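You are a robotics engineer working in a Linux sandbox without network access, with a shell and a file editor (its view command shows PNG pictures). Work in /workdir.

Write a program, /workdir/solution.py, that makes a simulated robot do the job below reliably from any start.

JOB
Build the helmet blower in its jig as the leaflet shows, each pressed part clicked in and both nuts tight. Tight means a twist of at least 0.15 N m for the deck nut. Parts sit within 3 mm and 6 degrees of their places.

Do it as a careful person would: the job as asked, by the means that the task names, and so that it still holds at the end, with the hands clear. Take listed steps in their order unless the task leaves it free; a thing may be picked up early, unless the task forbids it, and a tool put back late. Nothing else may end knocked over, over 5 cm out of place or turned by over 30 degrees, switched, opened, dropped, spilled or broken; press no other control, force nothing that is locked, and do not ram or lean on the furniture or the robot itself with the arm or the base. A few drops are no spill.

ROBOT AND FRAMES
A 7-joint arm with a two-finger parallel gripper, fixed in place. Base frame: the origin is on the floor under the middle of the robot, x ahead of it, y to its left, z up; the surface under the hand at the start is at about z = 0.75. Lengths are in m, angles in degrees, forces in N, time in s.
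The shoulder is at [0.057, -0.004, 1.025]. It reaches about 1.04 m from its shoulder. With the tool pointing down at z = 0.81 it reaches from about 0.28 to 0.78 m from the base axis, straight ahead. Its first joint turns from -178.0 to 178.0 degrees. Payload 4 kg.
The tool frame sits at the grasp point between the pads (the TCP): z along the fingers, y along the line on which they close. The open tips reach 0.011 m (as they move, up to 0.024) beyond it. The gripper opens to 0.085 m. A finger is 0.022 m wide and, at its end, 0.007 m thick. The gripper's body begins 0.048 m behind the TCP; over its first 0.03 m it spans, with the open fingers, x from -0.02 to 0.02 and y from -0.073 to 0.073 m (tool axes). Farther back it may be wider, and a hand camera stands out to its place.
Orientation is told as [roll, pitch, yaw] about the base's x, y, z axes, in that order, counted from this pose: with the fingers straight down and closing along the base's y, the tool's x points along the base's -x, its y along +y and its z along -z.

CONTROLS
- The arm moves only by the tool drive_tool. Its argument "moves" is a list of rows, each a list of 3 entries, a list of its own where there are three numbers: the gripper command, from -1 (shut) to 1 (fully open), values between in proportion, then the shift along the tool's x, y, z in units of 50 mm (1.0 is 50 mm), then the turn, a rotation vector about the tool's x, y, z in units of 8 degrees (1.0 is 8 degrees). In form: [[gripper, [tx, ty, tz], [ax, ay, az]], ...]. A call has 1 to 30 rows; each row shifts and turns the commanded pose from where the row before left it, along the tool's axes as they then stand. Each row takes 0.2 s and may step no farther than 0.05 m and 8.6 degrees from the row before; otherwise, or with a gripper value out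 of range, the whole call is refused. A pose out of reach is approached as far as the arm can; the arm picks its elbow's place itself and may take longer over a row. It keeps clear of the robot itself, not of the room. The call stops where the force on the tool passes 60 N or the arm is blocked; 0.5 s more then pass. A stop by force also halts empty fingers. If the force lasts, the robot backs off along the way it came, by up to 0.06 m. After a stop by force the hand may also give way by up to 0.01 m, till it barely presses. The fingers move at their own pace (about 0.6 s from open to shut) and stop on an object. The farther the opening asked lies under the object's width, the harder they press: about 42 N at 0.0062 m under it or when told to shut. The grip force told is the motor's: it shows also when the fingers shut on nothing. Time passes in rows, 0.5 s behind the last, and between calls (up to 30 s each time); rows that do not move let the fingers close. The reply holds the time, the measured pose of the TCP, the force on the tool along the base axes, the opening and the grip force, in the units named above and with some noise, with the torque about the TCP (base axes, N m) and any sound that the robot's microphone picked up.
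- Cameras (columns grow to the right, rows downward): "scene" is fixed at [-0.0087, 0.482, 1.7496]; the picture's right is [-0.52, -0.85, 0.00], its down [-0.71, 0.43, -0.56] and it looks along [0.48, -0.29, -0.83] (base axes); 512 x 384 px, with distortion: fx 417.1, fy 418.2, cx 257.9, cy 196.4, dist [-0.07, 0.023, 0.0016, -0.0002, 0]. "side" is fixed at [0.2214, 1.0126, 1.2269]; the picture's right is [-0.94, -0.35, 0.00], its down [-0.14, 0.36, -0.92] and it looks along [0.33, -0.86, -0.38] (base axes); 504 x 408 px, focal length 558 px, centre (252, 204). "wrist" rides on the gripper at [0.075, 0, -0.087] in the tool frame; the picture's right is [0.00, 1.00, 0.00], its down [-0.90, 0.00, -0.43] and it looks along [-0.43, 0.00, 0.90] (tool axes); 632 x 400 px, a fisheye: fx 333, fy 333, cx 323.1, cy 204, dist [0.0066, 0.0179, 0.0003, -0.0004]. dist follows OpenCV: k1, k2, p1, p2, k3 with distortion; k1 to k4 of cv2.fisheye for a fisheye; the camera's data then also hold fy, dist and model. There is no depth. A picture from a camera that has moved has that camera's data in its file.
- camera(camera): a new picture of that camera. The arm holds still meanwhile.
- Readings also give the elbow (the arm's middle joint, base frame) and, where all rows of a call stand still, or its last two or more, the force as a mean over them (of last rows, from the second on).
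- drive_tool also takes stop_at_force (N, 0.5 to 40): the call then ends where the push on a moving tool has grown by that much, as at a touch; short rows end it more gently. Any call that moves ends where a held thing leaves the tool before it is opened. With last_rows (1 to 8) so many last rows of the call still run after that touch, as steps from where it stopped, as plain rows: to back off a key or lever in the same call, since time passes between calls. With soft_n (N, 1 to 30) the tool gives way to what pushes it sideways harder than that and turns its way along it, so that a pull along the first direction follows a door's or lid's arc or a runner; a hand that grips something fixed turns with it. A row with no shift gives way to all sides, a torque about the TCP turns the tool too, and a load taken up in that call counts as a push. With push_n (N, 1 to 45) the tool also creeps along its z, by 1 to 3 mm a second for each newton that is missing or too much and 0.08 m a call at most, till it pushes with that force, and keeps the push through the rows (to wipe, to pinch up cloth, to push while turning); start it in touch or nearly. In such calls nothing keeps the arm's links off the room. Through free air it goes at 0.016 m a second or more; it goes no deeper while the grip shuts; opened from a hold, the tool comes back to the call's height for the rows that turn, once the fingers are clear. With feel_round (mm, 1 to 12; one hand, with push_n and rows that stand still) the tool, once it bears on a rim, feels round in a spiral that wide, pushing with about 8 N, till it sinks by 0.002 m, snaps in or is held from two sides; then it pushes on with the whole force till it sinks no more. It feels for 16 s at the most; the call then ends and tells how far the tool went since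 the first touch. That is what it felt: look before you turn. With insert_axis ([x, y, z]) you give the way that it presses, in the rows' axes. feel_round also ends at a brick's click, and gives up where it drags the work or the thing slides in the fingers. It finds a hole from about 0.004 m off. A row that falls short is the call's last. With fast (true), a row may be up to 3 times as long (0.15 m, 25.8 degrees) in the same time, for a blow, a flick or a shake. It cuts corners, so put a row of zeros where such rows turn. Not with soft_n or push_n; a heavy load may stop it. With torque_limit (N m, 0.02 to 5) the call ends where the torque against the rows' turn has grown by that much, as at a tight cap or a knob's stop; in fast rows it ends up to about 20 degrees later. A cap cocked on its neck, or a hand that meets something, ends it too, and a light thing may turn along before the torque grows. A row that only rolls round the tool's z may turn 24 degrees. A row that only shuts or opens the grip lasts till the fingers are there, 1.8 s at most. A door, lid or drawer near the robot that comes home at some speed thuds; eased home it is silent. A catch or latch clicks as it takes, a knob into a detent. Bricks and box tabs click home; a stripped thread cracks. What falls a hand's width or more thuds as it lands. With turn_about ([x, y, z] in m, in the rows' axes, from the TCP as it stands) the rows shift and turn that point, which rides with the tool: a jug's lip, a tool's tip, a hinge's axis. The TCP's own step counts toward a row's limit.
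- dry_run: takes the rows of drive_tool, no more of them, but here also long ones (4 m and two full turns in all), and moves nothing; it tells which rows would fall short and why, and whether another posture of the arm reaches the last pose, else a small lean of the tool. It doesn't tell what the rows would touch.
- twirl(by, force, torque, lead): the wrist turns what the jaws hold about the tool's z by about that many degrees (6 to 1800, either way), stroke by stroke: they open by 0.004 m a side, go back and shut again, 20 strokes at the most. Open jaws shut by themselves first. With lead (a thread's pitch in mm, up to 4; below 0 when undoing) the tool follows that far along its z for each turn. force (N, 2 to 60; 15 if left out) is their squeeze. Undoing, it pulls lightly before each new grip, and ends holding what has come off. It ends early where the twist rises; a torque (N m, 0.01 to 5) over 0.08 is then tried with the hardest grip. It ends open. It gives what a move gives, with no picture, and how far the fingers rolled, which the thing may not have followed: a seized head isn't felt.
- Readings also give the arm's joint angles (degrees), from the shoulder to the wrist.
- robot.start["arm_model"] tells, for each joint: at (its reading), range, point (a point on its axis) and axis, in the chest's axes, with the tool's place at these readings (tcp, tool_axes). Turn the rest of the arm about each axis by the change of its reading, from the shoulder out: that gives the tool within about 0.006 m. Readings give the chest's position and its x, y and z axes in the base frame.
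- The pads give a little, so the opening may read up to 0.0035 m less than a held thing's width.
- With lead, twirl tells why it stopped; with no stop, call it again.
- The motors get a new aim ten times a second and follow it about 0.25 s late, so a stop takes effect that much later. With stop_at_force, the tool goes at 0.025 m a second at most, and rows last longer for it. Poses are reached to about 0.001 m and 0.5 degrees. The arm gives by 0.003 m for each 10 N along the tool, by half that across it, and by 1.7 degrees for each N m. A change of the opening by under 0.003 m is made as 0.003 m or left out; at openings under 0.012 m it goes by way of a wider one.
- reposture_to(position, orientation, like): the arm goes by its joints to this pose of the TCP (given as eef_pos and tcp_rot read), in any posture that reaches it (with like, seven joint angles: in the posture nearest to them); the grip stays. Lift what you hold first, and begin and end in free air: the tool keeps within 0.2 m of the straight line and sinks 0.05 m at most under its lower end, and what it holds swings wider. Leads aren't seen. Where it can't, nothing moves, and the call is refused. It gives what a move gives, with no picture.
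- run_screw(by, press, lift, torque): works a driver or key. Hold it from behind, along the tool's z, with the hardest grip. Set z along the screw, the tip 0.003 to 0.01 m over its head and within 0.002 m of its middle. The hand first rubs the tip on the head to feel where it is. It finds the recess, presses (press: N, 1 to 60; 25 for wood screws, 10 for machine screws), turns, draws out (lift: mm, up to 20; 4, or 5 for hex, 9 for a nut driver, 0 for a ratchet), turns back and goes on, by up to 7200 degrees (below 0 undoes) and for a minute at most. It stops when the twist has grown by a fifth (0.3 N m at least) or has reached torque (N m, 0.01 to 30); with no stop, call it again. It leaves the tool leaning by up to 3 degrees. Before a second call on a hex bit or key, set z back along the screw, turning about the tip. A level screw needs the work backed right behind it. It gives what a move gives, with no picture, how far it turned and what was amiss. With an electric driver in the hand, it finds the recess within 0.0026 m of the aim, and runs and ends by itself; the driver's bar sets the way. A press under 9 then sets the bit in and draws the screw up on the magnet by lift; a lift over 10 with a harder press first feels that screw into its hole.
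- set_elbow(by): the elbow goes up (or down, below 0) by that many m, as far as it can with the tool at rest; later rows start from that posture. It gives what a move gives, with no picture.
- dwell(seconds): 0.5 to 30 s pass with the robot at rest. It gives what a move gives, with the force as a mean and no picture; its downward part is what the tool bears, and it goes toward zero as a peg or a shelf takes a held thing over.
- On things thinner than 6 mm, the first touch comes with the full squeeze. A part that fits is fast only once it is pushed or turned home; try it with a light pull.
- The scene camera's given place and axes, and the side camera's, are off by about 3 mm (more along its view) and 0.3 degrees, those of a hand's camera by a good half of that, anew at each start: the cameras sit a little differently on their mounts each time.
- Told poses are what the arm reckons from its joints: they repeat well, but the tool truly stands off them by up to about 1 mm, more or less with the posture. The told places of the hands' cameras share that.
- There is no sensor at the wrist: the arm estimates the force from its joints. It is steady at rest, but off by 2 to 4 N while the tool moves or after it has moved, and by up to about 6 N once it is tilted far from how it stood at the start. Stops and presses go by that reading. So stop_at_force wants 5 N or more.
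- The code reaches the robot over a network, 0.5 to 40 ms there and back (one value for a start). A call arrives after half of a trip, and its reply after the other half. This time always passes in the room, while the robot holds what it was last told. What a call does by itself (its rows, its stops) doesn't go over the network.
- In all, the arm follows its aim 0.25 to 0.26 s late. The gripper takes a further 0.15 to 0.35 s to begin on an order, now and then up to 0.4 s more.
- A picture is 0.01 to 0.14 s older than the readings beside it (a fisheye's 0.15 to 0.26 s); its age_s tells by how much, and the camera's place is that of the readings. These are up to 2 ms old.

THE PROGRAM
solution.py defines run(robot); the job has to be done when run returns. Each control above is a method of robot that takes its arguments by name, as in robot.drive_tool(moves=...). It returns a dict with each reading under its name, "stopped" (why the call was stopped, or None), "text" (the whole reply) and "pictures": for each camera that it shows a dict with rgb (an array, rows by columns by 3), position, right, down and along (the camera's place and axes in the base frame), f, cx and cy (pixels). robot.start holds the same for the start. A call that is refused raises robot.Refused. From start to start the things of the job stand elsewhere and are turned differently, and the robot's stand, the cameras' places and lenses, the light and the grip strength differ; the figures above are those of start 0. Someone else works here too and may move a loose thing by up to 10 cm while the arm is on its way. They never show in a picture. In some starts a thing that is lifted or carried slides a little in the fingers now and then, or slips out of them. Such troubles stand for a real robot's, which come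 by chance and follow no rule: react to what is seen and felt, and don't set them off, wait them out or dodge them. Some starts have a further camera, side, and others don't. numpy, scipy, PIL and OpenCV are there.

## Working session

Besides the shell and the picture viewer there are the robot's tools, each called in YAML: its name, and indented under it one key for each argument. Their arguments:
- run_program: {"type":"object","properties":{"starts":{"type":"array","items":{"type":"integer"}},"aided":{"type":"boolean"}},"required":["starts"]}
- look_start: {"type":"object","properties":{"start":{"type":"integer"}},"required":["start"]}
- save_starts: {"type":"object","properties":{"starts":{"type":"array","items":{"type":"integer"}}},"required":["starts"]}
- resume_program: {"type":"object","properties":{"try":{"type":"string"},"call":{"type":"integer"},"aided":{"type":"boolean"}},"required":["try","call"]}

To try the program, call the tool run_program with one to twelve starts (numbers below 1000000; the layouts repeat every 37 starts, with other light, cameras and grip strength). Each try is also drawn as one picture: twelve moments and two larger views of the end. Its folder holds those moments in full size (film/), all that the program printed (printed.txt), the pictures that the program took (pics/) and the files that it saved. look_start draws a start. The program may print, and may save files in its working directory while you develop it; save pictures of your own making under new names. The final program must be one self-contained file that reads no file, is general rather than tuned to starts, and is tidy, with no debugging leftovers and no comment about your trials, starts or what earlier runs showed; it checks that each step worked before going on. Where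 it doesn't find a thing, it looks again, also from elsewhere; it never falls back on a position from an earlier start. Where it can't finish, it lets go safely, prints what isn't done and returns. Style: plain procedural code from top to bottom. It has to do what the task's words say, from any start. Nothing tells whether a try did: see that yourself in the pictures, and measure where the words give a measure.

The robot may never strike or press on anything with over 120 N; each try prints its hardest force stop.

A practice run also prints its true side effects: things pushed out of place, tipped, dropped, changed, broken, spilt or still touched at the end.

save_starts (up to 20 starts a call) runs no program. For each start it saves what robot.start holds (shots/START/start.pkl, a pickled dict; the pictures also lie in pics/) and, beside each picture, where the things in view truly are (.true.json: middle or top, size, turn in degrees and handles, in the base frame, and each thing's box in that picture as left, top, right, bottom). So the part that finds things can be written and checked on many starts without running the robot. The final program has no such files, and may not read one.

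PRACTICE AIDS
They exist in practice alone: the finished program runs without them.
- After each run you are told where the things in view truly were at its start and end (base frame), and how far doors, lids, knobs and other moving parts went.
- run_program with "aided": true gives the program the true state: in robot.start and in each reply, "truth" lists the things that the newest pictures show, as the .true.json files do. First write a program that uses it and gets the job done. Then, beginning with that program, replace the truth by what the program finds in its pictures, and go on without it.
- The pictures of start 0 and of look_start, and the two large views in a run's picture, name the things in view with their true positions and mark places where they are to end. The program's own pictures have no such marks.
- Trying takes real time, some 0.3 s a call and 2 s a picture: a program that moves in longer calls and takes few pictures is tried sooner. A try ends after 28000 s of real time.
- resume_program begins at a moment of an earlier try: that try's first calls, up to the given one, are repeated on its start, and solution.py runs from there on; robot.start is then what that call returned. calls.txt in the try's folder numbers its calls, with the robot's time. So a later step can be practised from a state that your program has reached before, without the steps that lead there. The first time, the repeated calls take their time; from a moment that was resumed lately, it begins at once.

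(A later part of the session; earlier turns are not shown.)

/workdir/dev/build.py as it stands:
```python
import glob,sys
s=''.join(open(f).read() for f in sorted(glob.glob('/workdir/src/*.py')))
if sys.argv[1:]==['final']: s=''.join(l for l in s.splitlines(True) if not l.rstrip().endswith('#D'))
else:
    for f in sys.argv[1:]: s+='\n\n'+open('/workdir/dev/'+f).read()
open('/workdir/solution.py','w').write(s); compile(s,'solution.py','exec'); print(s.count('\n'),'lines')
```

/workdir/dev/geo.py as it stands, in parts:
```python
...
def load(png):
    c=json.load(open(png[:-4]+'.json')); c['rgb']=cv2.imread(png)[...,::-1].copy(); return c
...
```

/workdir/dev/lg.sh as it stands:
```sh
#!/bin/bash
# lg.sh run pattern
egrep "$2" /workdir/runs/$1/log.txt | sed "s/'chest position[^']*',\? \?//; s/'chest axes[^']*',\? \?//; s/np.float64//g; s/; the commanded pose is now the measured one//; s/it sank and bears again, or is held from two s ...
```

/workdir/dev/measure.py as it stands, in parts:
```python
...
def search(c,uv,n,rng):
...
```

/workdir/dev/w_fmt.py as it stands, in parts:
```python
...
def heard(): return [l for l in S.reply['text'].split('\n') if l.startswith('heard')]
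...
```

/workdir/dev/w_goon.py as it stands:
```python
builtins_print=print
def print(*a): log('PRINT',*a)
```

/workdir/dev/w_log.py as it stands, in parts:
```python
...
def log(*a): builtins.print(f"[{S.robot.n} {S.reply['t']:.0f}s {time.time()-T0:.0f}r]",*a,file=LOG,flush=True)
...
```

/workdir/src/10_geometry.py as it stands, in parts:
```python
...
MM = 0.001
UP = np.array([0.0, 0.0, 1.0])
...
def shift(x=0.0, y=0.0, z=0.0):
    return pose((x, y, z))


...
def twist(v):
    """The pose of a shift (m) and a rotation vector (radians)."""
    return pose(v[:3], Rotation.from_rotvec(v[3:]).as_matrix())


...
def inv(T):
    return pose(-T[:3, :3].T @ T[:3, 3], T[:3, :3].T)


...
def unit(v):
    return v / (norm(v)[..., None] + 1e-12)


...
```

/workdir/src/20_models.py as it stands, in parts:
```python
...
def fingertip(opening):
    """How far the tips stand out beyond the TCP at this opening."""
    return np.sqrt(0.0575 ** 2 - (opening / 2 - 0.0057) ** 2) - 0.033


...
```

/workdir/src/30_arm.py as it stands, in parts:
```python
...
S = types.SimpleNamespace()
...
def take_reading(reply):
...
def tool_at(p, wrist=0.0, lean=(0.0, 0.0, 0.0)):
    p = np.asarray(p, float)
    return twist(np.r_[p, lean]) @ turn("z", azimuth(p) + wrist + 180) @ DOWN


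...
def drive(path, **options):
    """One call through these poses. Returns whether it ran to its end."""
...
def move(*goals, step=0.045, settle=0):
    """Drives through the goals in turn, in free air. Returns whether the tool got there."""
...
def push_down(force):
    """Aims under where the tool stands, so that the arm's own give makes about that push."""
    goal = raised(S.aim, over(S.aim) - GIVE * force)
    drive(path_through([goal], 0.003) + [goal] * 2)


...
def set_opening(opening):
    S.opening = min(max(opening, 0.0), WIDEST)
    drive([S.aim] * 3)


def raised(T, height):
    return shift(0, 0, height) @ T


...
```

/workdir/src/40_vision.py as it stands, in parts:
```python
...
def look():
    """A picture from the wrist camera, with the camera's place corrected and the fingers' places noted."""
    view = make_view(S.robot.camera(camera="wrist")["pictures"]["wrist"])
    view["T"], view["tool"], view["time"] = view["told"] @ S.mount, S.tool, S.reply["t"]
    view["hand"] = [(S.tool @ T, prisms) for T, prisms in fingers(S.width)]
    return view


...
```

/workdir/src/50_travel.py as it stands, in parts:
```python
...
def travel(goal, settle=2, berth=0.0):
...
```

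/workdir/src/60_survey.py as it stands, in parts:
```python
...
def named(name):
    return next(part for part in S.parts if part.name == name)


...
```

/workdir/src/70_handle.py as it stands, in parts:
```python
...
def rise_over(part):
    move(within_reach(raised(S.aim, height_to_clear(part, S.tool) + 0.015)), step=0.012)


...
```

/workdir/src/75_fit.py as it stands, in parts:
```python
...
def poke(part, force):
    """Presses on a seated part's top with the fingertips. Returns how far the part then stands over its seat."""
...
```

```bash
cd /workdir; for s in 152 177; do echo == $s; dev/lg.sh 019_start$s "CHECK|gripped|twist|side|push|RESULT|poked|back|Error|pressed|entered" 170 | sed -E 's/ [0-9]+s [0-9]+r\]/]/'; done
```

```text
== 152
[39] CHECKPOINT deck peakMB 241
[56] entered 13.8 of 14.0 [0.8 -0.3 -13.8 0.2 -0.2 -0.2] [-0.3, -0.6, -0.4] 0 T(-0.4,0.3,0.2 z[0.788, 0.847] tilt0 yaw-90.0)
[59] felt -0.3 [1.1 -0.8 0.3 0.0 -0.2 0.2] ['stopped in row 2: SANK'] 0 T(0.2,0.5,0.1 z[0.774, 0.833] tilt0 yaw-90.0)
[60] pressed 0 -0.4 [1.2 -0.9 0.4 0.0 -0.1 0.2] [-0.3, 1.6, 6.5] 0 T(0.3,0.4,0.0 z[0.774, 0.833] tilt0 yaw-90.0)
[63] CHECKPOINT duct peakMB 241
[80] entered 15.3 of 15.0 [0.2 -0.2 -15.3 -0.2 0.2 0.1] [-0.2, -0.3, -0.6] 0 T(1.1,-0.4,0.3 z[0.833, 0.923] tilt0 yaw-60.0)
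[83] felt 1.6 [1.0 -2.1 -1.6 -0.2 -0.1 0.0] ['stopped in row 2: SANK'] 0 T(1.2,-0.7,0.6 z[0.819, 0.91] tilt0 yaw-60.0)
[84] pressed 0 0.3 [2.5 -2.1 -0.4 -0.2 0.2 0.0] [-1.7, 1.1, 12.9] 0 T(1.8,-0.2,-0.7 z[0.818, 0.91] tilt2 yaw-60.0)
[85] pressed 0 0.3 [2.5 -2.0 -0.4 -0.2 0.3 -0.1] [-1.8, 1.5, 13.9] 0 T(1.8,-0.3,-0.7 z[0.818, 0.91] tilt2 yaw-60.0)
[91] poked 28 0.1 [1.0 -1.1 -0.1 0.0 0.3 -0.3] [0.4, -0.1, -0.4] True 1 ['heard: snap'] T(3.1,-0.1,-0.1 z[0.818, 0.908] tilt0 yaw-60.0)
[94] CHECKPOINT duct peakMB 241
[97] gripped [0.  0.3 0.1] [ 0.2  0.4 -1.1] [-0.05  0.07  0.29] [] 56.8 [(0, [0.818, 0.908])] [(0, [0.774, 0.833])]
[98] twist 2 [-0.1 -0.2  0.1] [ 0.7 -0.9 -1.7] [-0.04  0.03  0.37] [] 56.8 [(0, [0.818, 0.908])] [(0, [0.774, 0.833])]
[99] twist 4 [-0.4 -0.2  0.1] [ 1.3 -1.  -0.2] [0.1  0.11 0.26] [] 56.8 [(0, [0.818, 0.908])] [(0, [0.774, 0.833])]
[100] twist 7 [-0.5 -0.2  0.1] [-1.2 -0.4 -0.9] [-0.07  0.19  0.14] [] 56.8 [(0, [0.818, 0.908])] [(0, [0.774, 0.833])]
[101] twist 10 [-0.4 -0.1  0.1] [-2.1 -1.3 -0.3] [ 0.01 -0.05  0.3 ] [] 56.8 [(0, [0.818, 0.908])] [(0, [0.774, 0.833])]
[102] twist 15 [-0.4  0.3  0.2] [ 0. -1. -2.] [-0.01  0.16  0.27] [] 56.8 [(0, [0.818, 0.908])] [(0, [0.774, 0.833])]
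[103] twist -2 [-0.2  0.9  0.5] [-1.1  1.  -0.5] [ 0.01  0.02 -0.02] [] 56.3 [(0, [0.818, 0.908])] [(0, [0.774, 0.833])]
[104] twist -7 [-0.1 -0.4  0.8] [-0.1 -0.3  0. ] [-0.24 -0.18  0.17] [] 56.1 [(0, [0.818, 0.908])] [(0, [0.774, 0.833])]
[105] twist -15 [-0.3  1.3  0.5] [0.5 3.3 1.3] [ 0.08 -0.01  0.03] [] 55.2 [(0, [0.818, 0.908])] [(0, [0.774, 0.833])]
[108] back [ 0.  -0.4  0.5] [ 0.1 -1.5 -0.6] [-0.19  0.08  0.32] [] 56.3 [(0, [0.818, 0.908])] [(0, [0.774, 0.833])]
[113] poked 28 -0.6 [1.0 -0.1 0.6 -0.1 0.2 -0.2] [0.0, 0.2, 1.6] True 0 [] T(0.4,-0.6,-0.1 z[0.818, 0.908] tilt0 yaw-69.0)
[114] RESULT held
[117] gripped [-0.7  0.6 -0.2] [-0.   0.4  0.2] [-0.    0.28  0.17] [] 56.3 [(0, [0.818, 0.908])] [(0, [0.774, 0.833])]
[118] push 8 X [-0.7  0.6 -0.3] [-0.1 -1.3  7.1] [-0.1   0.3   0.17] [] 56.3 [(0, [0.818, 0.908])] [(0, [0.774, 0.833])]
[119] side 1.5 [-0.6  0.7 -0.3] [-2.  -1.8  9. ] [-0.13  0.29  0.14] [] 56.3 [(0, [0.818, 0.908])] [(0, [0.774, 0.833])]
[120] side -1.5 [-0.7  0.6 -0.3] [ 0.8 -0.8  8.7] [-0.11  0.33  0.19] [] 56.3 [(0, [0.818, 0.908])] [(0, [0.774, 0.833])]
[121] side 2.5 [ 0.2  0.8 -0.1] [-3.6 -2.   9.1] [0.09 0.16 0.19] [] 56.3 [(0, [0.818, 0.908])] [(0, [0.774, 0.833])]
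[122] side -2.5 [ 0.   0.8 -0.1] [ 2.9 -2.3  8.8] [0.15 0.06 0.24] [] 56.3 [(0, [0.818, 0.908])] [(0, [0.774, 0.833])]
[123] side 3.5 [ 0.3  0.9 -0.1] [-4.7 -2.1  9. ] [0.12 0.   0.13] [] 56.3 [(0, [0.818, 0.908])] [(0, [0.774, 0.833])]
[124] side -3.5 [-0.3  0.8 -0.1] [ 3.6 -1.   8.4] [0.1  0.1  0.23] [] 56.3 [(0, [0.818, 0.908])] [(0, [0.774, 0.833])]
[125] side 5 [ 0.4  1.  -0.1] [-6.6 -1.7  9.5] [0.08 0.03 0.21] [] 56.3 [(0, [0.818, 0.908])] [(0, [0.774, 0.833])]
[126] side -5 [-1.9  0.8 -0.3] [ 5.5 -0.8  7.1] [0.07 0.32 0.13] [] 56.3 [(0, [0.818, 0.908])] [(0, [0.774, 0.833])]
[128] back [ 0.   0.3 -0.1] [ 1.3  0.9 -0.6] [-0.09  0.14  0.18] [] 56.3 [(0, [0.818, 0.908])] [(0, [0.774, 0.833])]
[133] poked 28 -0.8 [1.0 0.1 0.8 -0.1 0.1 0.4] [0.6, -1.7, -1.1] True 0 [] T(0.4,-0.6,-0.1 z[0.818, 0.908] tilt0 yaw-69.0)
[134] RESULT held
[137] gripped [-0.4  0.8  0.5] [0.  0.1 1. ] [0.1  0.07 0.12] [] 56.3 [(0, [0.818, 0.908])] [(0, [0.774, 0.833])]
[138] push 14 X [-0.3  0.8  0.5] [-1.3 -2.1 12.8] [-0.02  0.11  0.12] [] 56.3 [(0, [0.818, 0.908])] [(0, [0.774, 0.833])]
[139] side 1.5 [-0.2  0.9  0.4] [-3.4 -2.8 14.6] [-0.01  0.09  0.09] [] 56.3 [(0, [0.818, 0.908])] [(0, [0.774, 0.833])]
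[140] side -1.5 [-0.4  0.9  0.4] [ 0.4 -2.7 14.5] [-0.02  0.13  0.17] [] 56.3 [(0, [0.818, 0.908])] [(0, [0.774, 0.833])]
[141] side 2.5 [-0.2  0.9  0.4] [-3.4 -2.8 14.7] [-0.   0.1  0.1] [] 56.3 [(0, [0.818, 0.908])] [(0, [0.774, 0.833])]
[142] side -2.5 [-0.4  0.9  0.4] [ 2.1 -2.9 14.4] [-0.    0.14  0.19] [] 56.3 [(0, [0.818, 0.908])] [(0, [0.774, 0.833])]
[143] side 3.5 [0.1 1.3 0.3] [-5.6 -1.8 14.5] [ 0.   -0.04  0.16] [] 56.3 [(0, [0.818, 0.908])] [(0, [0.774, 0.833])]
[144] side -3.5 [-0.2  1.3  0.3] [ 3.6 -1.9 12.7] [0.02 0.06 0.24] [] 56.3 [(0, [0.818, 0.908])] [(0, [0.774, 0.833])]
[145] side 5 [0.4 1.2 0.2] [-7.9 -1.9 12.9] [0.04 0.01 0.12] [] 56.3 [(0, [0.818, 0.908])] [(0, [0.774, 0.833])]
[146] side -5 [-1.5  1.3  0.2] [ 3.7 -1.5 12.5] [0.02 0.03 0.2 ] [] 56.3 [(0, [0.818, 0.908])] [(0, [0.774, 0.833])]
[148] back [-0.8  0.5  0.1] [-0.9  0.4  1.1] [0.14 0.   0.11] [] 56.3 [(0, [0.818, 0.908])] [(0, [0.774, 0.833])]
[153] poked 28 -0.5 [0.6 0.0 0.5 0.1 0.3 -0.1] [-0.9, -1.0, 5.0] True 0 [] T(0.4,-0.6,-0.1 z[0.818, 0.908] tilt0 yaw-69.0)
[156] RESULT held
[159] gripped [ 0.3 -0.3  0.5] [-0.6  0.3  0.4] [ 0.03 -0.05  0.03] [] 56.3 [(0, [0.818, 0.908])] [(0, [0.774, 0.833])]
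[160] push 14 Y [ 0.3 -0.2  0.5] [-1.2 -2.8 13.3] [-0.18 -0.03  0.04] [] 56.3 [(0, [0.818, 0.908])] [(0, [0.774, 0.833])]
[161] side 1.5 [0.4 0.8 0.6] [-0.2 -5.3 13.9] [-0.06  0.17  0.16] [] 56.3 [(0, [0.818, 0.908])] [(0, [0.774, 0.833])]
[162] side -1.5 [0.3 0.6 0.6] [ 0.9 -0.5 12.7] [-0.14  0.18  0.17] [] 56.3 [(0, [0.818, 0.908])] [(0, [0.774, 0.833])]
[163] side 2.5 [0.4 0.9 0.5] [-0.5 -7.2 14.5] [-0.03  0.15  0.18] [] 56.3 [(0, [0.818, 0.908])] [(0, [0.774, 0.833])]
[164] side -2.5 [0.4 0.6 0.5] [ 0.1  1.1 12.2] [-0.13  0.18  0.18] [] 56.3 [(0, [0.818, 0.908])] [(0, [0.774, 0.833])]
[165] side 3.5 [0.4 1.  0.6] [ 0.5 -8.4 14.5] [0.01 0.16 0.22] [] 56.3 [(0, [0.818, 0.908])] [(0, [0.774, 0.833])]
[166] side -3.5 [0.5 0.4 0.5] [-0.3  3.  11.3] [-0.06  0.04  0.14] [] 56.3 [(0, [0.818, 0.908])] [(0, [0.774, 0.833])]
[167] side 5 [0.7 2.1 0.6] [ 0.2 -9.8 15.2] [-0.04  0.01  0.15] [] 56.3 [(0, [0.818, 0.909])] [(0, [0.774, 0.834])]
[168] side -5 [ 0.7 -0.6  0.2] [1.4 4.7 9.6] [-0.18  0.25  0.13] [] 56.3 [(0, [0.818, 0.908])] [(0, [0.774, 0.833])]
[170] back [0.  0.1 0.3] [ 1.4  2.5 -0.1] [-0.18  0.13  0.08] [] 56.3 [(0, [0.818, 0.908])] [(0, [0.774, 0.833])]
[175] poked 28 0.6 [-0.2 -1.1 -0.6 -0.3 -0.1 -0.0] [-0.3, 1.7, 1.9] True 0 [] T(0.4,-1.6,-0.1 z[0.818, 0.908] tilt0 yaw-69.0)
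[176] RESULT held
[179] gripped [-0.4 -0.5 -0.1] [-0.2  1.1 -0.3] [-0.14  0.23  0.13] [] 56.3 [(0, [0.818, 0.908])] [(0, [0.774, 0.833])]
[180] push 22 X [-0.2 -0.  -2.1] [-0.6 -3.6 16.8] [-0.32  0.27  0.21] [] 56.1 [(0, [0.818, 0.908])] [(0, [0.774, 0.833])]
[181] side 1.5 [-0.1  0.2 -2.2] [-1.9 -3.7 17.3] [-0.35  0.31  0.2 ] [] 56.1 [(0, [0.818, 0.908])] [(0, [0.774, 0.833])]
[182] side -1.5 [-0.2  0.1 -2.2] [ 0.9 -2.5 17. ] [-0.35  0.33  0.19] [] 56.1 [(0, [0.818, 0.908])] [(0, [0.774, 0.833])]
[183] side 2.5 [ 0.   0.3 -2.3] [-3.4 -3.9 17.4] [-0.33  0.38  0.19] [] 56.1 [(0, [0.818, 0.908])] [(0, [0.774, 0.833])]
[184] side -2.5 [-0.3  0.2 -2.4] [ 2.7 -2.3 16.6] [-0.33  0.32  0.19] [] 56.1 [(0, [0.818, 0.908])] [(0, [0.774, 0.833])]
[185] side 3.5 [ 0.   0.4 -2.6] [-4.2 -2.5 16.8] [-0.26  0.34  0.18] [] 56.1 [(0, [0.818, 0.908])] [(0, [0.774, 0.833])]
[186] side -3.5 [-0.4  0.7 -2.7] [ 4.3 -2.4 16.5] [-0.26  0.23  0.18] [] 56.1 [(0, [0.818, 0.908])] [(0, [0.774, 0.833])]
[187] side 5 [ 0.2  1.  -2.8] [-5.5 -2.3 16.8] [-0.24  0.42  0.11] [] 56.1 [(0, [0.818, 0.908])] [(0, [0.774, 0.833])]
[188] side -5 [-0.3  1.  -3. ] [ 7.  -1.5 15.2] [-0.25  0.39  0.13] [] 56.1 [(0, [0.818, 0.908])] [(0, [0.774, 0.833])]
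[190] back [ 0.5 -0.  -0.8] [-0.   0.8 -0.6] [-0.    0.26  0.03] [] 56.1 [(0, [0.82, 0.911])] [(0, [0.776, 0.836])]
[195] poked 28 0.0 [0.3 0.0 -0.0 0.1 0.4 0.2] [0.7, -1.1, -1.2] True 0 [] T(0.4,-0.6,-0.1 z[0.818, 0.908] tilt0 yaw-71.0)
[196] RESULT held
== 177
[41] CHECKPOINT deck peakMB 240
[60] entered 14.0 of 14.0 [-0.2 0.7 -14.0 -0.2 0.0 -0.1] [-1.5, 0.3, 2.7] 0 T(-1.3,-1.2,0.8 z[0.788, 0.847] tilt0 yaw-134.0)
[63] felt -0.0 [-4.5 0.6 0.1 0.1 0.2 0.4] ['stopped in row 2: SANK'] 0 T(-1.4,-1.0,0.8 z[0.774, 0.833] tilt0 yaw-135.0)
[64] pressed 0 -0.0 [-4.4 0.8 0.1 0.1 0.2 0.4] [-1.3, 2.8, 8.5] 0 T(-1.3,-1.2,0.8 z[0.774, 0.833] tilt0 yaw-135.0)
[67] CHECKPOINT duct peakMB 240
[99] entered 14.8 of 15.0 [0.6 -0.5 -14.8 -0.0 -0.0 -0.1] [1.0, -0.3, 0.2] 0 T(-0.0,0.5,0.1 z[0.833, 0.923] tilt180 yaw-116.0)
[102] felt 1.3 [-0.5 1.0 -1.3 0.2 0.3 0.8] ['stopped in row 2: SANK'] 0 T(0.3,-0.4,-0.4 z[0.819, 0.91] tilt179 yaw-116.0)
[103] pressed 0 0.8 [-0.6 0.7 -0.8 0.1 0.5 0.8] [-3.0, 3.5, 13.5] 0 T(0.6,-0.3,0.1 z[0.818, 0.91] tilt179 yaw-116.0)
[109] poked 28 0.5 [0.1 -0.3 -0.5 -0.0 0.1 0.1] [-0.5, 1.0, 3.7] True 1 ['heard: snap'] T(-0.4,-0.4,0.4 z[0.818, 0.908] tilt180 yaw-116.0)
[110] CHECKPOINT duct peakMB 240
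[113] gripped [ 0.6  0.3 -0.4] [-0.6 -1.1  1.2] [ 0.18 -0.08 -0.2 ] [] 55.7 [(180, [0.818, 0.908])] [(0, [0.774, 0.833])]
[114] twist 2 [ 0.3  0.1 -0.4] [1.6 1.3 1.5] [-0.1   0.3  -0.05] [] 55.7 [(180, [0.818, 0.908])] [(0, [0.774, 0.833])]
[115] twist 4 [ 0.3  0.1 -0.4] [1.8 1.4 1.5] [-0.18  0.39 -0.06] [] 55.7 [(180, [0.818, 0.908])] [(0, [0.774, 0.833])]
[116] twist 7 [ 0.6  0.6 -0.4] [ 1.3  3.1 -0.8] [-0.21  0.2   0.02] [] 55.7 [(180, [0.818, 0.908])] [(0, [0.774, 0.833])]
[117] twist 10 [ 0.6  0.4 -0.3] [ 2.1  1.1 -0.8] [-0.    0.21  0.05] [] 55.7 [(180, [0.818, 0.908])] [(0, [0.774, 0.833])]
[118] twist 15 [ 0.8 -0.  -0.3] [1.1 1.8 0.7] [-0.02  0.06  0.16] [] 55.7 [(180, [0.818, 0.908])] [(0, [0.774, 0.833])]
[119] twist -2 [-0.3 -1.4 -0.2] [ 0.  -3.4  2.9] [ 0.09  0.26 -0.38] [] 55.7 [(180, [0.818, 0.909])] [(0, [0.774, 0.834])]
[120] twist -7 [-0.  -1.4 -0.4] [-0.5 -3.7  1.4] [ 0.2   0.16 -0.18] [] 55.7 [(180, [0.818, 0.908])] [(0, [0.774, 0.833])]
[121] twist -15 [-0.1 -0.4 -0.5] [ 0.4 -2.7  1.2] [ 0.08  0.07 -0.3 ] [] 56.3 [(180, [0.818, 0.908])] [(0, [0.774, 0.833])]
[124] back [-0.1  0.3 -0. ] [-1.   1.3  0.9] [ 0.16  0.19 -0.18] [] 55.2 [(180, [0.818, 0.908])] [(0, [0.774, 0.833])]
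[129] poked 28 0.4 [0.1 -0.7 -0.4 0.0 0.2 -0.2] [0.9, 1.6, 3.4] True 0 [] T(0.6,-0.4,0.4 z[0.818, 0.908] tilt180 yaw-119.0)
[130] RESULT held
[133] gripped [ 0.1 -0.3 -0.7] [-0.4 -1.1  1.2] [ 0.17  0.17 -0.06] [] 55.2 [(180, [0.818, 0.908])] [(0, [0.774, 0.833])]
[134] push 8 X [ 0.1 -0.2 -0.7] [-0.8 -3.   8. ] [ 0.05  0.21 -0.05] [] 55.2 [(180, [0.818, 0.908])] [(0, [0.774, 0.833])]
[135] side 1.5 [ 0.1 -0.2 -0.8] [-2.3 -2.6  8.2] [ 0.03  0.16 -0.06] [] 55.2 [(180, [0.818, 0.908])] [(0, [0.774, 0.833])]
[136] side -1.5 [ 0.  -0.2 -0.8] [ 0.6 -3.2  8.1] [ 0.03  0.21 -0.  ] [] 55.2 [(180, [0.818, 0.908])] [(0, [0.774, 0.833])]
[137] side 2.5 [ 0.3 -0.1 -0.8] [-3.1 -3.8  8.4] [ 0.06  0.18 -0.05] [] 55.2 [(180, [0.818, 0.908])] [(0, [0.774, 0.833])]
[138] side -2.5 [ 0.  -0.2 -0.8] [ 1.5 -2.   7.8] [0.01 0.25 0.02] [] 55.2 [(180, [0.818, 0.908])] [(0, [0.774, 0.833])]
[139] side 3.5 [ 0.4 -0.1 -0.8] [-3.7 -2.5  8. ] [ 0.04  0.14 -0.08] [] 55.2 [(180, [0.818, 0.908])] [(0, [0.774, 0.833])]
[140] side -3.5 [-0.4 -0.1 -0.8] [ 2.4 -2.1  7.5] [0.01 0.24 0.07] [] 55.2 [(180, [0.818, 0.908])] [(0, [0.774, 0.833])]
[141] side 5 [ 1.9  0.3 -0.6] [-3.6 -1.2  7.1] [-0.23  0.26  0.01] [] 55.2 [(180, [0.818, 0.908])] [(0, [0.774, 0.833])]
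[142] side -5 [-0.5  0.1 -0.5] [4.5 0.1 6.5] [-0.11  0.3   0.01] [] 55.2 [(180, [0.818, 0.908])] [(0, [0.774, 0.833])]
[144] back [-0.3  0.2 -0.5] [-0.6 -0.1 -0.3] [ 0.08  0.16 -0.07] [] 55.2 [(180, [0.818, 0.908])] [(0, [0.774, 0.833])]
[149] poked 28 0.6 [-0.1 -0.9 -0.6 0.0 0.1 -0.2] [0.3, 2.8, 2.9] True 0 [] T(0.6,-0.4,0.4 z[0.818, 0.908] tilt180 yaw-119.0)
[150] RESULT held
[153] gripped [ 0.3 -0.1 -0.3] [-1.2  0.2  2.1] [-0.11 -0.06  0.02] [] 55.2 [(180, [0.818, 0.908])] [(0, [0.774, 0.833])]
[154] push 14 X [ 0.3 -0.1 -0.3] [-1.5 -3.  13.6] [-0.33  0.03  0.04] [] 55.2 [(180, [0.818, 0.908])] [(0, [0.774, 0.833])]
[155] side 1.5 [ 0.4 -0.1 -0.3] [-3.  -2.8 13.7] [-0.33 -0.01 -0.02] [] 55.2 [(180, [0.818, 0.908])] [(0, [0.774, 0.833])]
[156] side -1.5 [ 0.3 -0.  -0.3] [-0.3 -3.3 13.6] [-0.34  0.01  0.08] [] 55.2 [(180, [0.818, 0.908])] [(0, [0.774, 0.833])]
[157] side 2.5 [ 0.5 -0.  -0.3] [-4.  -4.2 13.8] [-0.27 -0.04  0.01] [] 55.2 [(180, [0.818, 0.908])] [(0, [0.774, 0.833])]
[158] side -2.5 [ 0.3 -0.  -0.3] [ 1.2 -3.7 13.6] [-0.3   0.03  0.09] [] 55.2 [(180, [0.818, 0.908])] [(0, [0.774, 0.833])]
[159] side 3.5 [ 0.5  0.1 -0.3] [-4.7 -2.7 13.5] [-0.3  -0.07 -0.01] [] 55.2 [(180, [0.818, 0.908])] [(0, [0.774, 0.833])]
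[160] side -3.5 [ 0.3 -0.  -0.3] [ 2.  -2.5 13.2] [-0.31  0.08  0.12] [] 55.2 [(180, [0.818, 0.908])] [(0, [0.774, 0.833])]
[161] side 5 [ 2.   0.3 -0.2] [-5.5 -4.5 12.6] [-0.12 -0.04  0.02] [] 55.2 [(180, [0.818, 0.908])] [(0, [0.774, 0.833])]
[162] side -5 [-0.1  0.1 -0. ] [ 5.7 -1.7 13.1] [-0.14  0.35 -0.05] [] 55.2 [(180, [0.818, 0.908])] [(0, [0.774, 0.833])]
[164] back [ 0.1  0.2 -0. ] [ 1.1 -0.9  4.3] [ 0.1   0.25 -0.14] [] 55.2 [(180, [0.818, 0.908])] [(0, [0.774, 0.833])]
[169] poked 28 0.4 [1.2 -0.2 -0.4 -0.0 -0.1 -0.2] [0.6, 0.9, 2.4] True 0 [] T(0.6,0.6,0.4 z[0.818, 0.908] tilt180 yaw-119.0)
[170] RESULT held
[173] gripped [ 0.1  0.2 -0.4] [ 0.  -0.3  1.6] [-0.07  0.2  -0.23] [] 55.2 [(180, [0.818, 0.908])] [(0, [0.774, 0.833])]
[174] push 14 Y [ 0.2  0.3 -0.5] [-0.6 -3.5 13.4] [-0.3   0.27 -0.22] [] 55.2 [(180, [0.818, 0.908])] [(0, [0.774, 0.833])]
[175] side 1.5 [ 0.3  1.  -0.4] [-1.6 -5.3 13.4] [-0.22  0.11 -0.18] [] 55.2 [(180, [0.818, 0.908])] [(0, [0.774, 0.833])]
[176] side -1.5 [ 0.3  0.7 -0.4] [-1.2  0.6 12.2] [-0.3   0.1  -0.16] [] 55.2 [(180, [0.818, 0.908])] [(0, [0.774, 0.833])]
[177] side 2.5 [ 0.3  1.  -0.4] [-1.8 -6.4 13.7] [-0.23  0.08 -0.17] [] 55.2 [(180, [0.818, 0.908])] [(0, [0.774, 0.833])]
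[178] side -2.5 [ 0.4  0.6 -0.4] [-0.2  1.8 12. ] [-0.33  0.13 -0.19] [] 55.2 [(180, [0.818, 0.908])] [(0, [0.774, 0.833])]
[179] side 3.5 [ 0.5  1.1 -0.3] [-1.3 -8.1 14. ] [-0.16  0.12 -0.15] [] 55.2 [(180, [0.818, 0.908])] [(0, [0.774, 0.833])]
[180] side -3.5 [ 0.4 -0.2 -0.3] [ 0.4  4.  11.7] [-0.25  0.22 -0.24] [] 55.2 [(180, [0.818, 0.909])] [(0, [0.774, 0.833])]
[181] side 5 [ 0.4  1.8 -0.3] [ -1.5 -10.2  13.4] [-0.16  0.01 -0.15] [] 55.2 [(180, [0.818, 0.909])] [(0, [0.774, 0.834])]
[182] side -5 [ 0.4 -1.6 -0.1] [0.8 4.2 9.7] [-0.26  0.23 -0.16] [] 55.2 [(180, [0.818, 0.909])] [(0, [0.774, 0.834])]
[184] back [ 0.1 -0.7 -0.2] [-0.6 -0.1  0.3] [-0.06  0.12 -0.2 ] [] 55.2 [(180, [0.818, 0.908])] [(0, [0.774, 0.833])]
[189] poked 28 0.6 [0.0 -1.0 -0.6 -0.1 0.2 -0.1] [-1.6, 0.7, 3.3] True 0 [] T(0.6,-0.4,0.4 z[0.818, 0.908] tilt180 yaw-119.0)
[190] RESULT held
[193] gripped [-0.1 -0.  -0.2] [1.4 0.6 2.3] [-0.14  0.25 -0.09] [] 55.2 [(180, [0.818, 0.908])] [(0, [0.774, 0.833])]
[194] push 22 X [-0.1  0.1 -0.2] [ 0.4 -4.2 19.3] [-0.44  0.31 -0.1 ] [] 55.2 [(180, [0.818, 0.908])] [(0, [0.774, 0.833])]
[195] side 1.5 [-0.   0.2 -0.2] [-1.1 -4.2 19.3] [-0.43  0.27 -0.09] [] 55.2 [(180, [0.818, 0.908])] [(0, [0.774, 0.833])]
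[196] side -1.5 [-0.1  0.3 -0.2] [ 2.  -4.8 19.3] [-0.4   0.31 -0.05] [] 55.2 [(180, [0.818, 0.908])] [(0, [0.774, 0.833])]
[197] side 2.5 [ 0.6  0.8 -0.6] [-2.3 -2.8 18.4] [-0.42  0.07  0.02] [] 55.2 [(180, [0.818, 0.908])] [(0, [0.774, 0.833])]
[198] side -2.5 [ 0.4  0.8 -0.6] [ 3.1 -2.4 17.7] [-0.4   0.19 -0.01] [] 55.2 [(180, [0.818, 0.908])] [(0, [0.774, 0.833])]
[199] side 3.5 [ 0.6  0.8 -0.6] [-3.8 -2.8 18.1] [-0.38  0.08 -0.15] [] 55.2 [(180, [0.818, 0.908])] [(0, [0.774, 0.833])]
[200] side -3.5 [ 0.4  0.8 -0.6] [ 4.3 -1.6 17.4] [-0.4   0.22  0.03] [] 55.2 [(180, [0.818, 0.908])] [(0, [0.774, 0.833])]
[201] side 5 [ 0.7  0.9 -0.6] [-4.7 -4.2 18.3] [-0.33  0.04 -0.14] [] 55.2 [(180, [0.818, 0.908])] [(0, [0.774, 0.833])]
[202] side -5 [ 0.3  0.8 -0.6] [ 5.7 -2.1 17.5] [-0.37  0.2   0.01] [] 55.2 [(180, [0.818, 0.908])] [(0, [0.774, 0.833])]
[204] back [ 0.1  0.1 -0.4] [-0.4  0.1  1.3] [-0.04  0.01 -0.09] [] 55.2 [(180, [0.818, 0.908])] [(0, [0.774, 0.833])]
[209] poked 28 0.9 [0.6 -1.0 -0.9 0.4 0.1 -0.1] [-0.5, 0.9, 0.5] True 0 [] T(0.6,1.6,0.4 z[0.818, 0.908] tilt180 yaw-120.0)
[212] RESULT held
```

```bash
cd /workdir; ls runs/019_start177/*.pkl runs/019_start152/*.pkl; cat > dev/x_pop2.py <<'E'
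RESUME=('019_start177',110)
def tr(name):
    t=S.robot.truth; t=t['things'] if isinstance(t,dict) else t
    return [(x['tilt'],x['foot_top_z']) for x in t if x['name']==name]
def show(tag,g):
    J=S.jig[:3,:3].T
    log(tag,np.round(J@(S.tool[:3,3]-g[:3,3])*1e3,1),np.round(J@S.reply['ft_force'],1),np.round(J@S.reply['wrist_torque'],2),heard(),round(S.width*1e3,1),tr('air duct'),tr('blower deck'))
def _run(robot):
    vars(S).update(pickle.load(open('/workdir/runs/%s/state%d.pkl'%RESUME,'rb'))); S.robot=robot; S.earlier=[]
    take_reading(robot.start); S.aim=S.tool
    part=named('duct')
    X,Y=S.jig[:3,0],S.jig[:3,1]
    def grip(way,across=False):
        p=part.T[:3,3]+(0.066+fingertip(0.057))*UP
        g=max((tool_at(p,a) for a in range(-100,101,2)),key=lambda T:abs(T[:3,1-across]@way))
        S.opening=0.067; travel(raised(g,0.04)); look(); move(g,step=0.01,settle=2); set_opening(0.046); S.clicks=0; show('gripped',g); return g
    def again(g):
        drive([g]*3); show('back',g)
        set_opening(0.067); rise_over(part); popped=S.clicks<0; poke(part,28); log('RESULT popped' if popped else 'RESULT held')
    D=unit(0.085*X+0.062*Y); foot=shift(*part.T[:3,3])
    for force,way,name,rot,across in ((14,X,'X',0,0),(14,D,'D',0,0),(14,X,'X',1,0),(14,D,'D',1,0),(14,X,'X across',0,1)):
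        g=grip(way,across); push_down(force); p=S.aim; show(f'push {force} {name} rot{rot}',g)
        for d in (4,6,8,10,12,14):
            q=foot@twist(np.r_[0,0,0,np.cross(UP,way)*d*MM/0.085])@inv(foot)@p if rot else shift(*way*d*MM)@p
            drive([q]*3); show(f'side {d}',g)
            if S.clicks<0: break
        drive([p]); again(g)
E
python3 dev/build.py w_fmt.py w_log.py w_goon.py x_pop2.py
```

```text
runs/019_start152/looks.pkl
runs/019_start152/state39.pkl
runs/019_start152/state63.pkl
runs/019_start152/state94.pkl
runs/019_start177/looks.pkl
runs/019_start177/state110.pkl
runs/019_start177/state41.pkl
runs/019_start177/state67.pkl
2191 lines
```

resume_program:
  try: "019_start177"
  call: 110
  aided: true

```text
start 177: the program ran to its end; ended at 281 s after 50 calls; force stops 0; side effects: blower duct is still touched; picture: runs/020_start177/film.png
truly, at the start (base frame, m): air filter middle [0.214, -0.708, 0.78], turned -134.0 degrees; air filter middle [0.284, -0.652, 0.78], turned -135.0 degrees; blower deck middle [0.463, -0.278, 0.785], turned 100.0 degrees; heater ring middle [0.235, -0.663, 0.771], turned 129.0 degrees; fan motor middle [0.489, -0.557, 0.765], turned -120.0 degrees; fan middle [0.236, -0.565, 0.767], turned -62.0 degrees; thermal cutout middle [0.193, -0.631, 0.763], turned -141.0 degrees; timer middle [0.098, -0.683, 0.766], turned -141.0 degrees; deck nut middle [0.566, -0.381, 0.762], turned 16.0 degrees; deck nut middle [0.52, -0.45, 0.762], turned -1.0 degrees; air duct middle [0.173, -0.749, 0.784], turned 60.0 degrees; nozzle guard middle [0.057, -0.812, 0.772], turned -25.0 degrees; timer wheel middle [0.047, -0.698, 0.757], turned -166.0 degrees; liner prop middle [0.626, -0.265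, 0.798], turned -135.0 degrees; liner prop middle [0.661, -0.3, 0.798], turned -135.0 degrees; liner prop middle [0.665, -0.226, 0.798], turned -135.0 degrees
truly, at the end (base frame, m): air filter middle [0.214, -0.708, 0.78], turned -134.0 degrees; air filter middle [0.284, -0.652, 0.78], turned -135.0 degrees; blower deck middle [0.383, -0.499, 0.808], turned -135.0 degrees; heater ring middle [0.235, -0.663, 0.771], turned 129.0 degrees; fan motor middle [0.489, -0.557, 0.765], turned -120.0 degrees; fan middle [0.236, -0.566, 0.767], turned -62.0 degrees; thermal cutout middle [0.193, -0.632, 0.763], turned -141.0 degrees; timer middle [0.098, -0.683, 0.766], turned -141.0 degrees; deck nut middle [0.567, -0.381, 0.762], turned 16.0 degrees; deck nut middle [0.52, -0.45, 0.762], turned -1.0 degrees; air duct middle [0.38, -0.502, 0.868], turned -118.0 degrees; nozzle guard middle [0.057, -0.812, 0.772], turned -25.0 degrees; timer wheel middle [0.047, -0.698, 0.757], turned -166.0 degrees; liner prop middle [0.626, -0.265, 0.798], turned -135.0 degrees; liner prop middle [0.661, -0.301, 0.798], turned -135.0 degrees; liner prop middle [0.665, -0.226, 0.798], turned -135.0 degrees
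^^^^^^^^^^^^^^^^^^^^^^^^^^^^^^^^^^^^^^^^^^^^^^^^^^^^^^^^^^^^^^^^^^^^
  File "solution.py", line 2143, in call
    r=getattr(s.r,name)(**kw); s.n+=1
           ~~~~~~~~~~~~^^
Refused: row 1 steps farther than a row can; nothing moved
```

```bash
cd /workdir; r=$(ls runs | tail -1); echo $r; dev/lg.sh $r "CHECK|gripped|twist|side|push|RESULT|poked|back|Error|pressed|entered" 170 | sed -E 's/ [0-9]+s [0-9]+r\]/]/'
```

```text
020_start177
[4] gripped [ 0.3 -0.  -0.1] [ 0.8 -0.8 -1.3] [ 0.16  0.01 -0.13] [] 55.7 [(180, [0.818, 0.908])] [(0, [0.774, 0.833])]
[5] push 14 X rot0 [ 0.3  0.2 -0.1] [-0.2 -4.  10.2] [ 0.01  0.04 -0.14] [] 55.7 [(180, [0.818, 0.908])] [(0, [0.774, 0.833])]
[6] side 4 [ 1.2  1.4 -0. ] [-3.2 -2.3 11.3] [-0.08 -0.02 -0.12] [] 55.7 [(180, [0.818, 0.908])] [(0, [0.774, 0.833])]
[7] side 6 [ 1.4  1.5 -0. ] [-5.2 -1.6 11.3] [-0.11 -0.04 -0.15] [] 55.7 [(180, [0.818, 0.908])] [(0, [0.774, 0.833])]
[8] side 8 [ 2.4  1.3 -0. ] [-5.2 -0.9 10.7] [-0.19  0.11 -0.13] [] 55.7 [(180, [0.818, 0.908])] [(0, [0.774, 0.833])]
[9] side 10 [2.5 1.5 0.1] [-7.6 -2.1 11.1] [-0.21  0.01 -0.15] [] 55.7 [(180, [0.818, 0.908])] [(0, [0.774, 0.833])]
[10] side 12 [3.5 1.8 0.4] [-10.3  -1.4  12.7] [-0.3  -0.02 -0.18] [] 55.7 [(180, [0.818, 0.909])] [(0, [0.774, 0.834])]
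[11] side 14 [3.9 1.9 0.8] [-10.5  -2.4  13.2] [-0.16  0.23 -0.06] [] 55.7 [(179, [0.819, 0.909])] [(1, [0.774, 0.835])]
[13] back [0.3 0.4 0.1] [-0.   0.3 -0.1] [ 0.11  0.21 -0.07] [] 55.7 [(180, [0.818, 0.908])] [(0, [0.774, 0.833])]
[18] poked 28 0.4 [1.3 -0.3 -0.4 0.0 0.1 -0.2] [-0.6, 0.7, 2.0] True 0 [] T(0.6,0.6,0.4 z[0.818, 0.908] tilt180 yaw-117.0)
[19] RESULT held
[23] gripped [ 0.4  0.1 -0.4] [-0.4 -0.2  0. ] [ 0.06 -0.01 -0.17] [] 55.7 [(180, [0.818, 0.908])] [(0, [0.774, 0.833])]
[24] push 14 D rot0 [ 0.3  0.1 -0.4] [-0.7 -3.4 11.6] [-0.14  0.06 -0.18] [] 55.7 [(180, [0.818, 0.908])] [(0, [0.774, 0.833])]
[25] side 4 [ 1.   1.6 -0.6] [-4.4 -7.3 13.3] [ 0.02 -0.18 -0.14] [] 55.7 [(180, [0.818, 0.908])] [(0, [0.774, 0.833])]
[26] side 6 [ 1.2  2.1 -0.4] [-7.4 -9.8 13.6] [-0.11 -0.27 -0.2 ] [] 55.7 [(180, [0.818, 0.909])] [(0, [0.774, 0.834])]
[27] side 8 [ 1.4  2.5 -0.3] [ -8.7 -10.2  13.2] [-0.15 -0.23 -0.2 ] [] 55.7 [(180, [0.818, 0.909])] [(0, [0.774, 0.834])]
[28] side 10 [1.7 3.4 0.3] [ -9.4 -11.5  14.6] [-0.3  -0.07 -0.26] [] 55.7 [(179, [0.818, 0.91])] [(1, [0.774, 0.835])]
[29] side 12 [2.  3.7 0.4] [-10.7 -14.3  15.3] [-0.33  0.01 -0.27] [] 55.7 [(179, [0.818, 0.91])] [(1, [0.774, 0.835])]
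[30] side 14 [2.6 4.  0.5] [-11.9 -15.8  15.6] [-0.24 -0.11 -0.3 ] [] 55.7 [(179, [0.819, 0.91])] [(1, [0.774, 0.835])]
[32] back [ 0.6  0.8 -0.6] [ 2.3 -0.2 -0.9] [ 0.26  0.23 -0.29] [] 55.7 [(180, [0.818, 0.908])] [(0, [0.774, 0.833])]
[37] poked 28 0.7 [0.7 0.9 -0.7 0.1 0.1 -0.0] [-0.3, -0.1, 3.3] True 0 [] T(-0.4,0.6,0.4 z[0.818, 0.908] tilt180 yaw-116.0)
[38] RESULT held
[42] gripped [ 0.3 -0.2 -0.5] [-0.4 -0.6  1.4] [ 0.12  0.09 -0.1 ] [] 55.7 [(180, [0.818, 0.908])] [(0, [0.774, 0.833])]
[43] push 14 X rot1 [ 0.3 -0.2 -0.6] [-1.1 -4.1 12.4] [-0.05  0.12 -0.13] [] 55.7 [(180, [0.818, 0.908])] [(0, [0.774, 0.833])]
[44] side 4 [ 1.5  0.6 -0.9] [-4.  -5.  13.8] [-0.27 -0.43  0.  ] [] 56.1 [(180, [0.818, 0.909])] [(0, [0.774, 0.834])]
[45] side 6 [3.1 0.8 0.2] [-3.5 -4.8 13.3] [-0.45 -0.74 -0.04] [] 56.1 [(179, [0.819, 0.91])] [(1, [0.774, 0.835])]
[46] side 8 [4.9 0.9 0.2] [-5.6 -4.2 13.2] [-0.34 -0.74 -0.08] [] 56.3 [(179, [0.819, 0.911])] [(1, [0.774, 0.837])]
[47] side 10 [7.2 0.9 1.5] [-4.9 -4.  13.3] [-0.28 -0.76 -0.11] [] 56.3 [(178, [0.82, 0.913])] [(2, [0.774, 0.84])]
[48] side 12 [9. 1. 2.] [-4.6 -5.7 16.1] [-0.25 -0.93 -0.17] [] 56.3 [(177, [0.821, 0.914])] [(3, [0.774, 0.842])]
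[49] side 14 [9.9 1.4 1.9] [-4.6 -4.9 16. ] [-0.39 -0.88 -0.05] [] 56.8 [(177, [0.821, 0.915])] [(3, [0.774, 0.843])]
Traceback (most recent call last):
```

```bash
cd /workdir; cat > dev/g1.py <<'E'
import glob,re,sys
kind=sys.argv[1]
for f in sorted(glob.glob('runs/01[2-9]_start*/log.txt')):
    cur=None; out=[]
    for l in open(f):
        if ' plan ' in l: cur=l.split('] plan ')[1].split()[0]
        if cur==kind:
            m=re.search(r'\] (entered|leaned|felt|pressed 0|poked \d+) (-?[\d.]+)',l)
            if m:
                F=re.findall(r'\[(-?[\d.]+), (-?[\d.]+), (-?[\d.]+)\]',l); t=re.search(r'z\[([\d.]+), ([\d.]+)\] tilt(\d+)',l)
                out.append(f"{m[1][:2]}{m[2]}"+(f"@{F[0][2]}" if F and m[1][:2] in('pr',) else '')+(f"({float(t[1])*1e3%100:.0f}-{float(t[2])*1e3%100:.0f}t{t[3]})" if t else '')+('*' if re.search(r"(True|1) (T\(|\['heard)",l) else '')+('POP' if 'pop' in l else ''))
    if out: print(f[5:17].split('/')[0],' '.join(out[:8]))
E
python3 dev/g1.py guard | cut -c1-200
```

```text
012_start44 en8.2(8-45t0) le8.1 fe2.8(2-41t3)POP pr1.8@12.3(2-39t1) pr1.8@13.9(2-39t0) po-3.5(0-37t0)*
012_start51 en7.6(8-45t0) le7.4 fe0.5(2-38t0) pr-0.0@16.6(1-38t0) po-1.9(0-37t0)*
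012_start53 en1.4(2-38t0) pr0.9@14.6(1-38t0) po-2.6(0-37t0)*
012_start54 en7.9(8-44t0) le7.8 fe1.7(1-38t1) pr1.1@11.6(1-38t1) po-2.0(0-37t0)*
012_start55 en1.2(1-38t0) pr0.9@16.0(1-38t0) po-3.1(0-37t0)*
012_start57 en1.0(1-38t0) pr0.7@15.9(1-38t0) po-2.9(0-37t0)*
012_start58 en7.7(8-45t1) le7.6 fe1.4(1-38t1) pr0.9@13.6(1-38t1) po-2.5(0-37t0)*
012_start60 en1.1(1-38t0) pr1.0@13.1(1-38t0) po-2.1(0-37t0)*
012_start61 en7.3(8-45t0) le7.2 fe6.2(5-46t4) pr4.6@11.8(2-47t6) pr3.2@11.4(99-48t10) pr2.8@13.2(98-48t10) po3.3(98-48t10) po3.0(98-48t10)
012_start62 en2.2(1-38t0) pr1.8@17.2(1-38t0) po-2.4(0-37t0)*
012_start64 en0.9(1-38t0) pr0.6@15.5(1-38t0) po-2.8(0-37t0)*
012_start65 en7.7(8-44t0) le7.6 fe1.2(1-38t0) pr0.9@17.9(1-38t0) po-2.2(0-37t0)*Traceback (most recent call last):
  File "/workdir/dev/g1.py", line 6, in <module>
    if ' plan ' in l: cur=l.split('] plan ')[1].split()[0]
                          ~~~~~~~~~~~~~~~~~~^^^
IndexError: list index out of range
```

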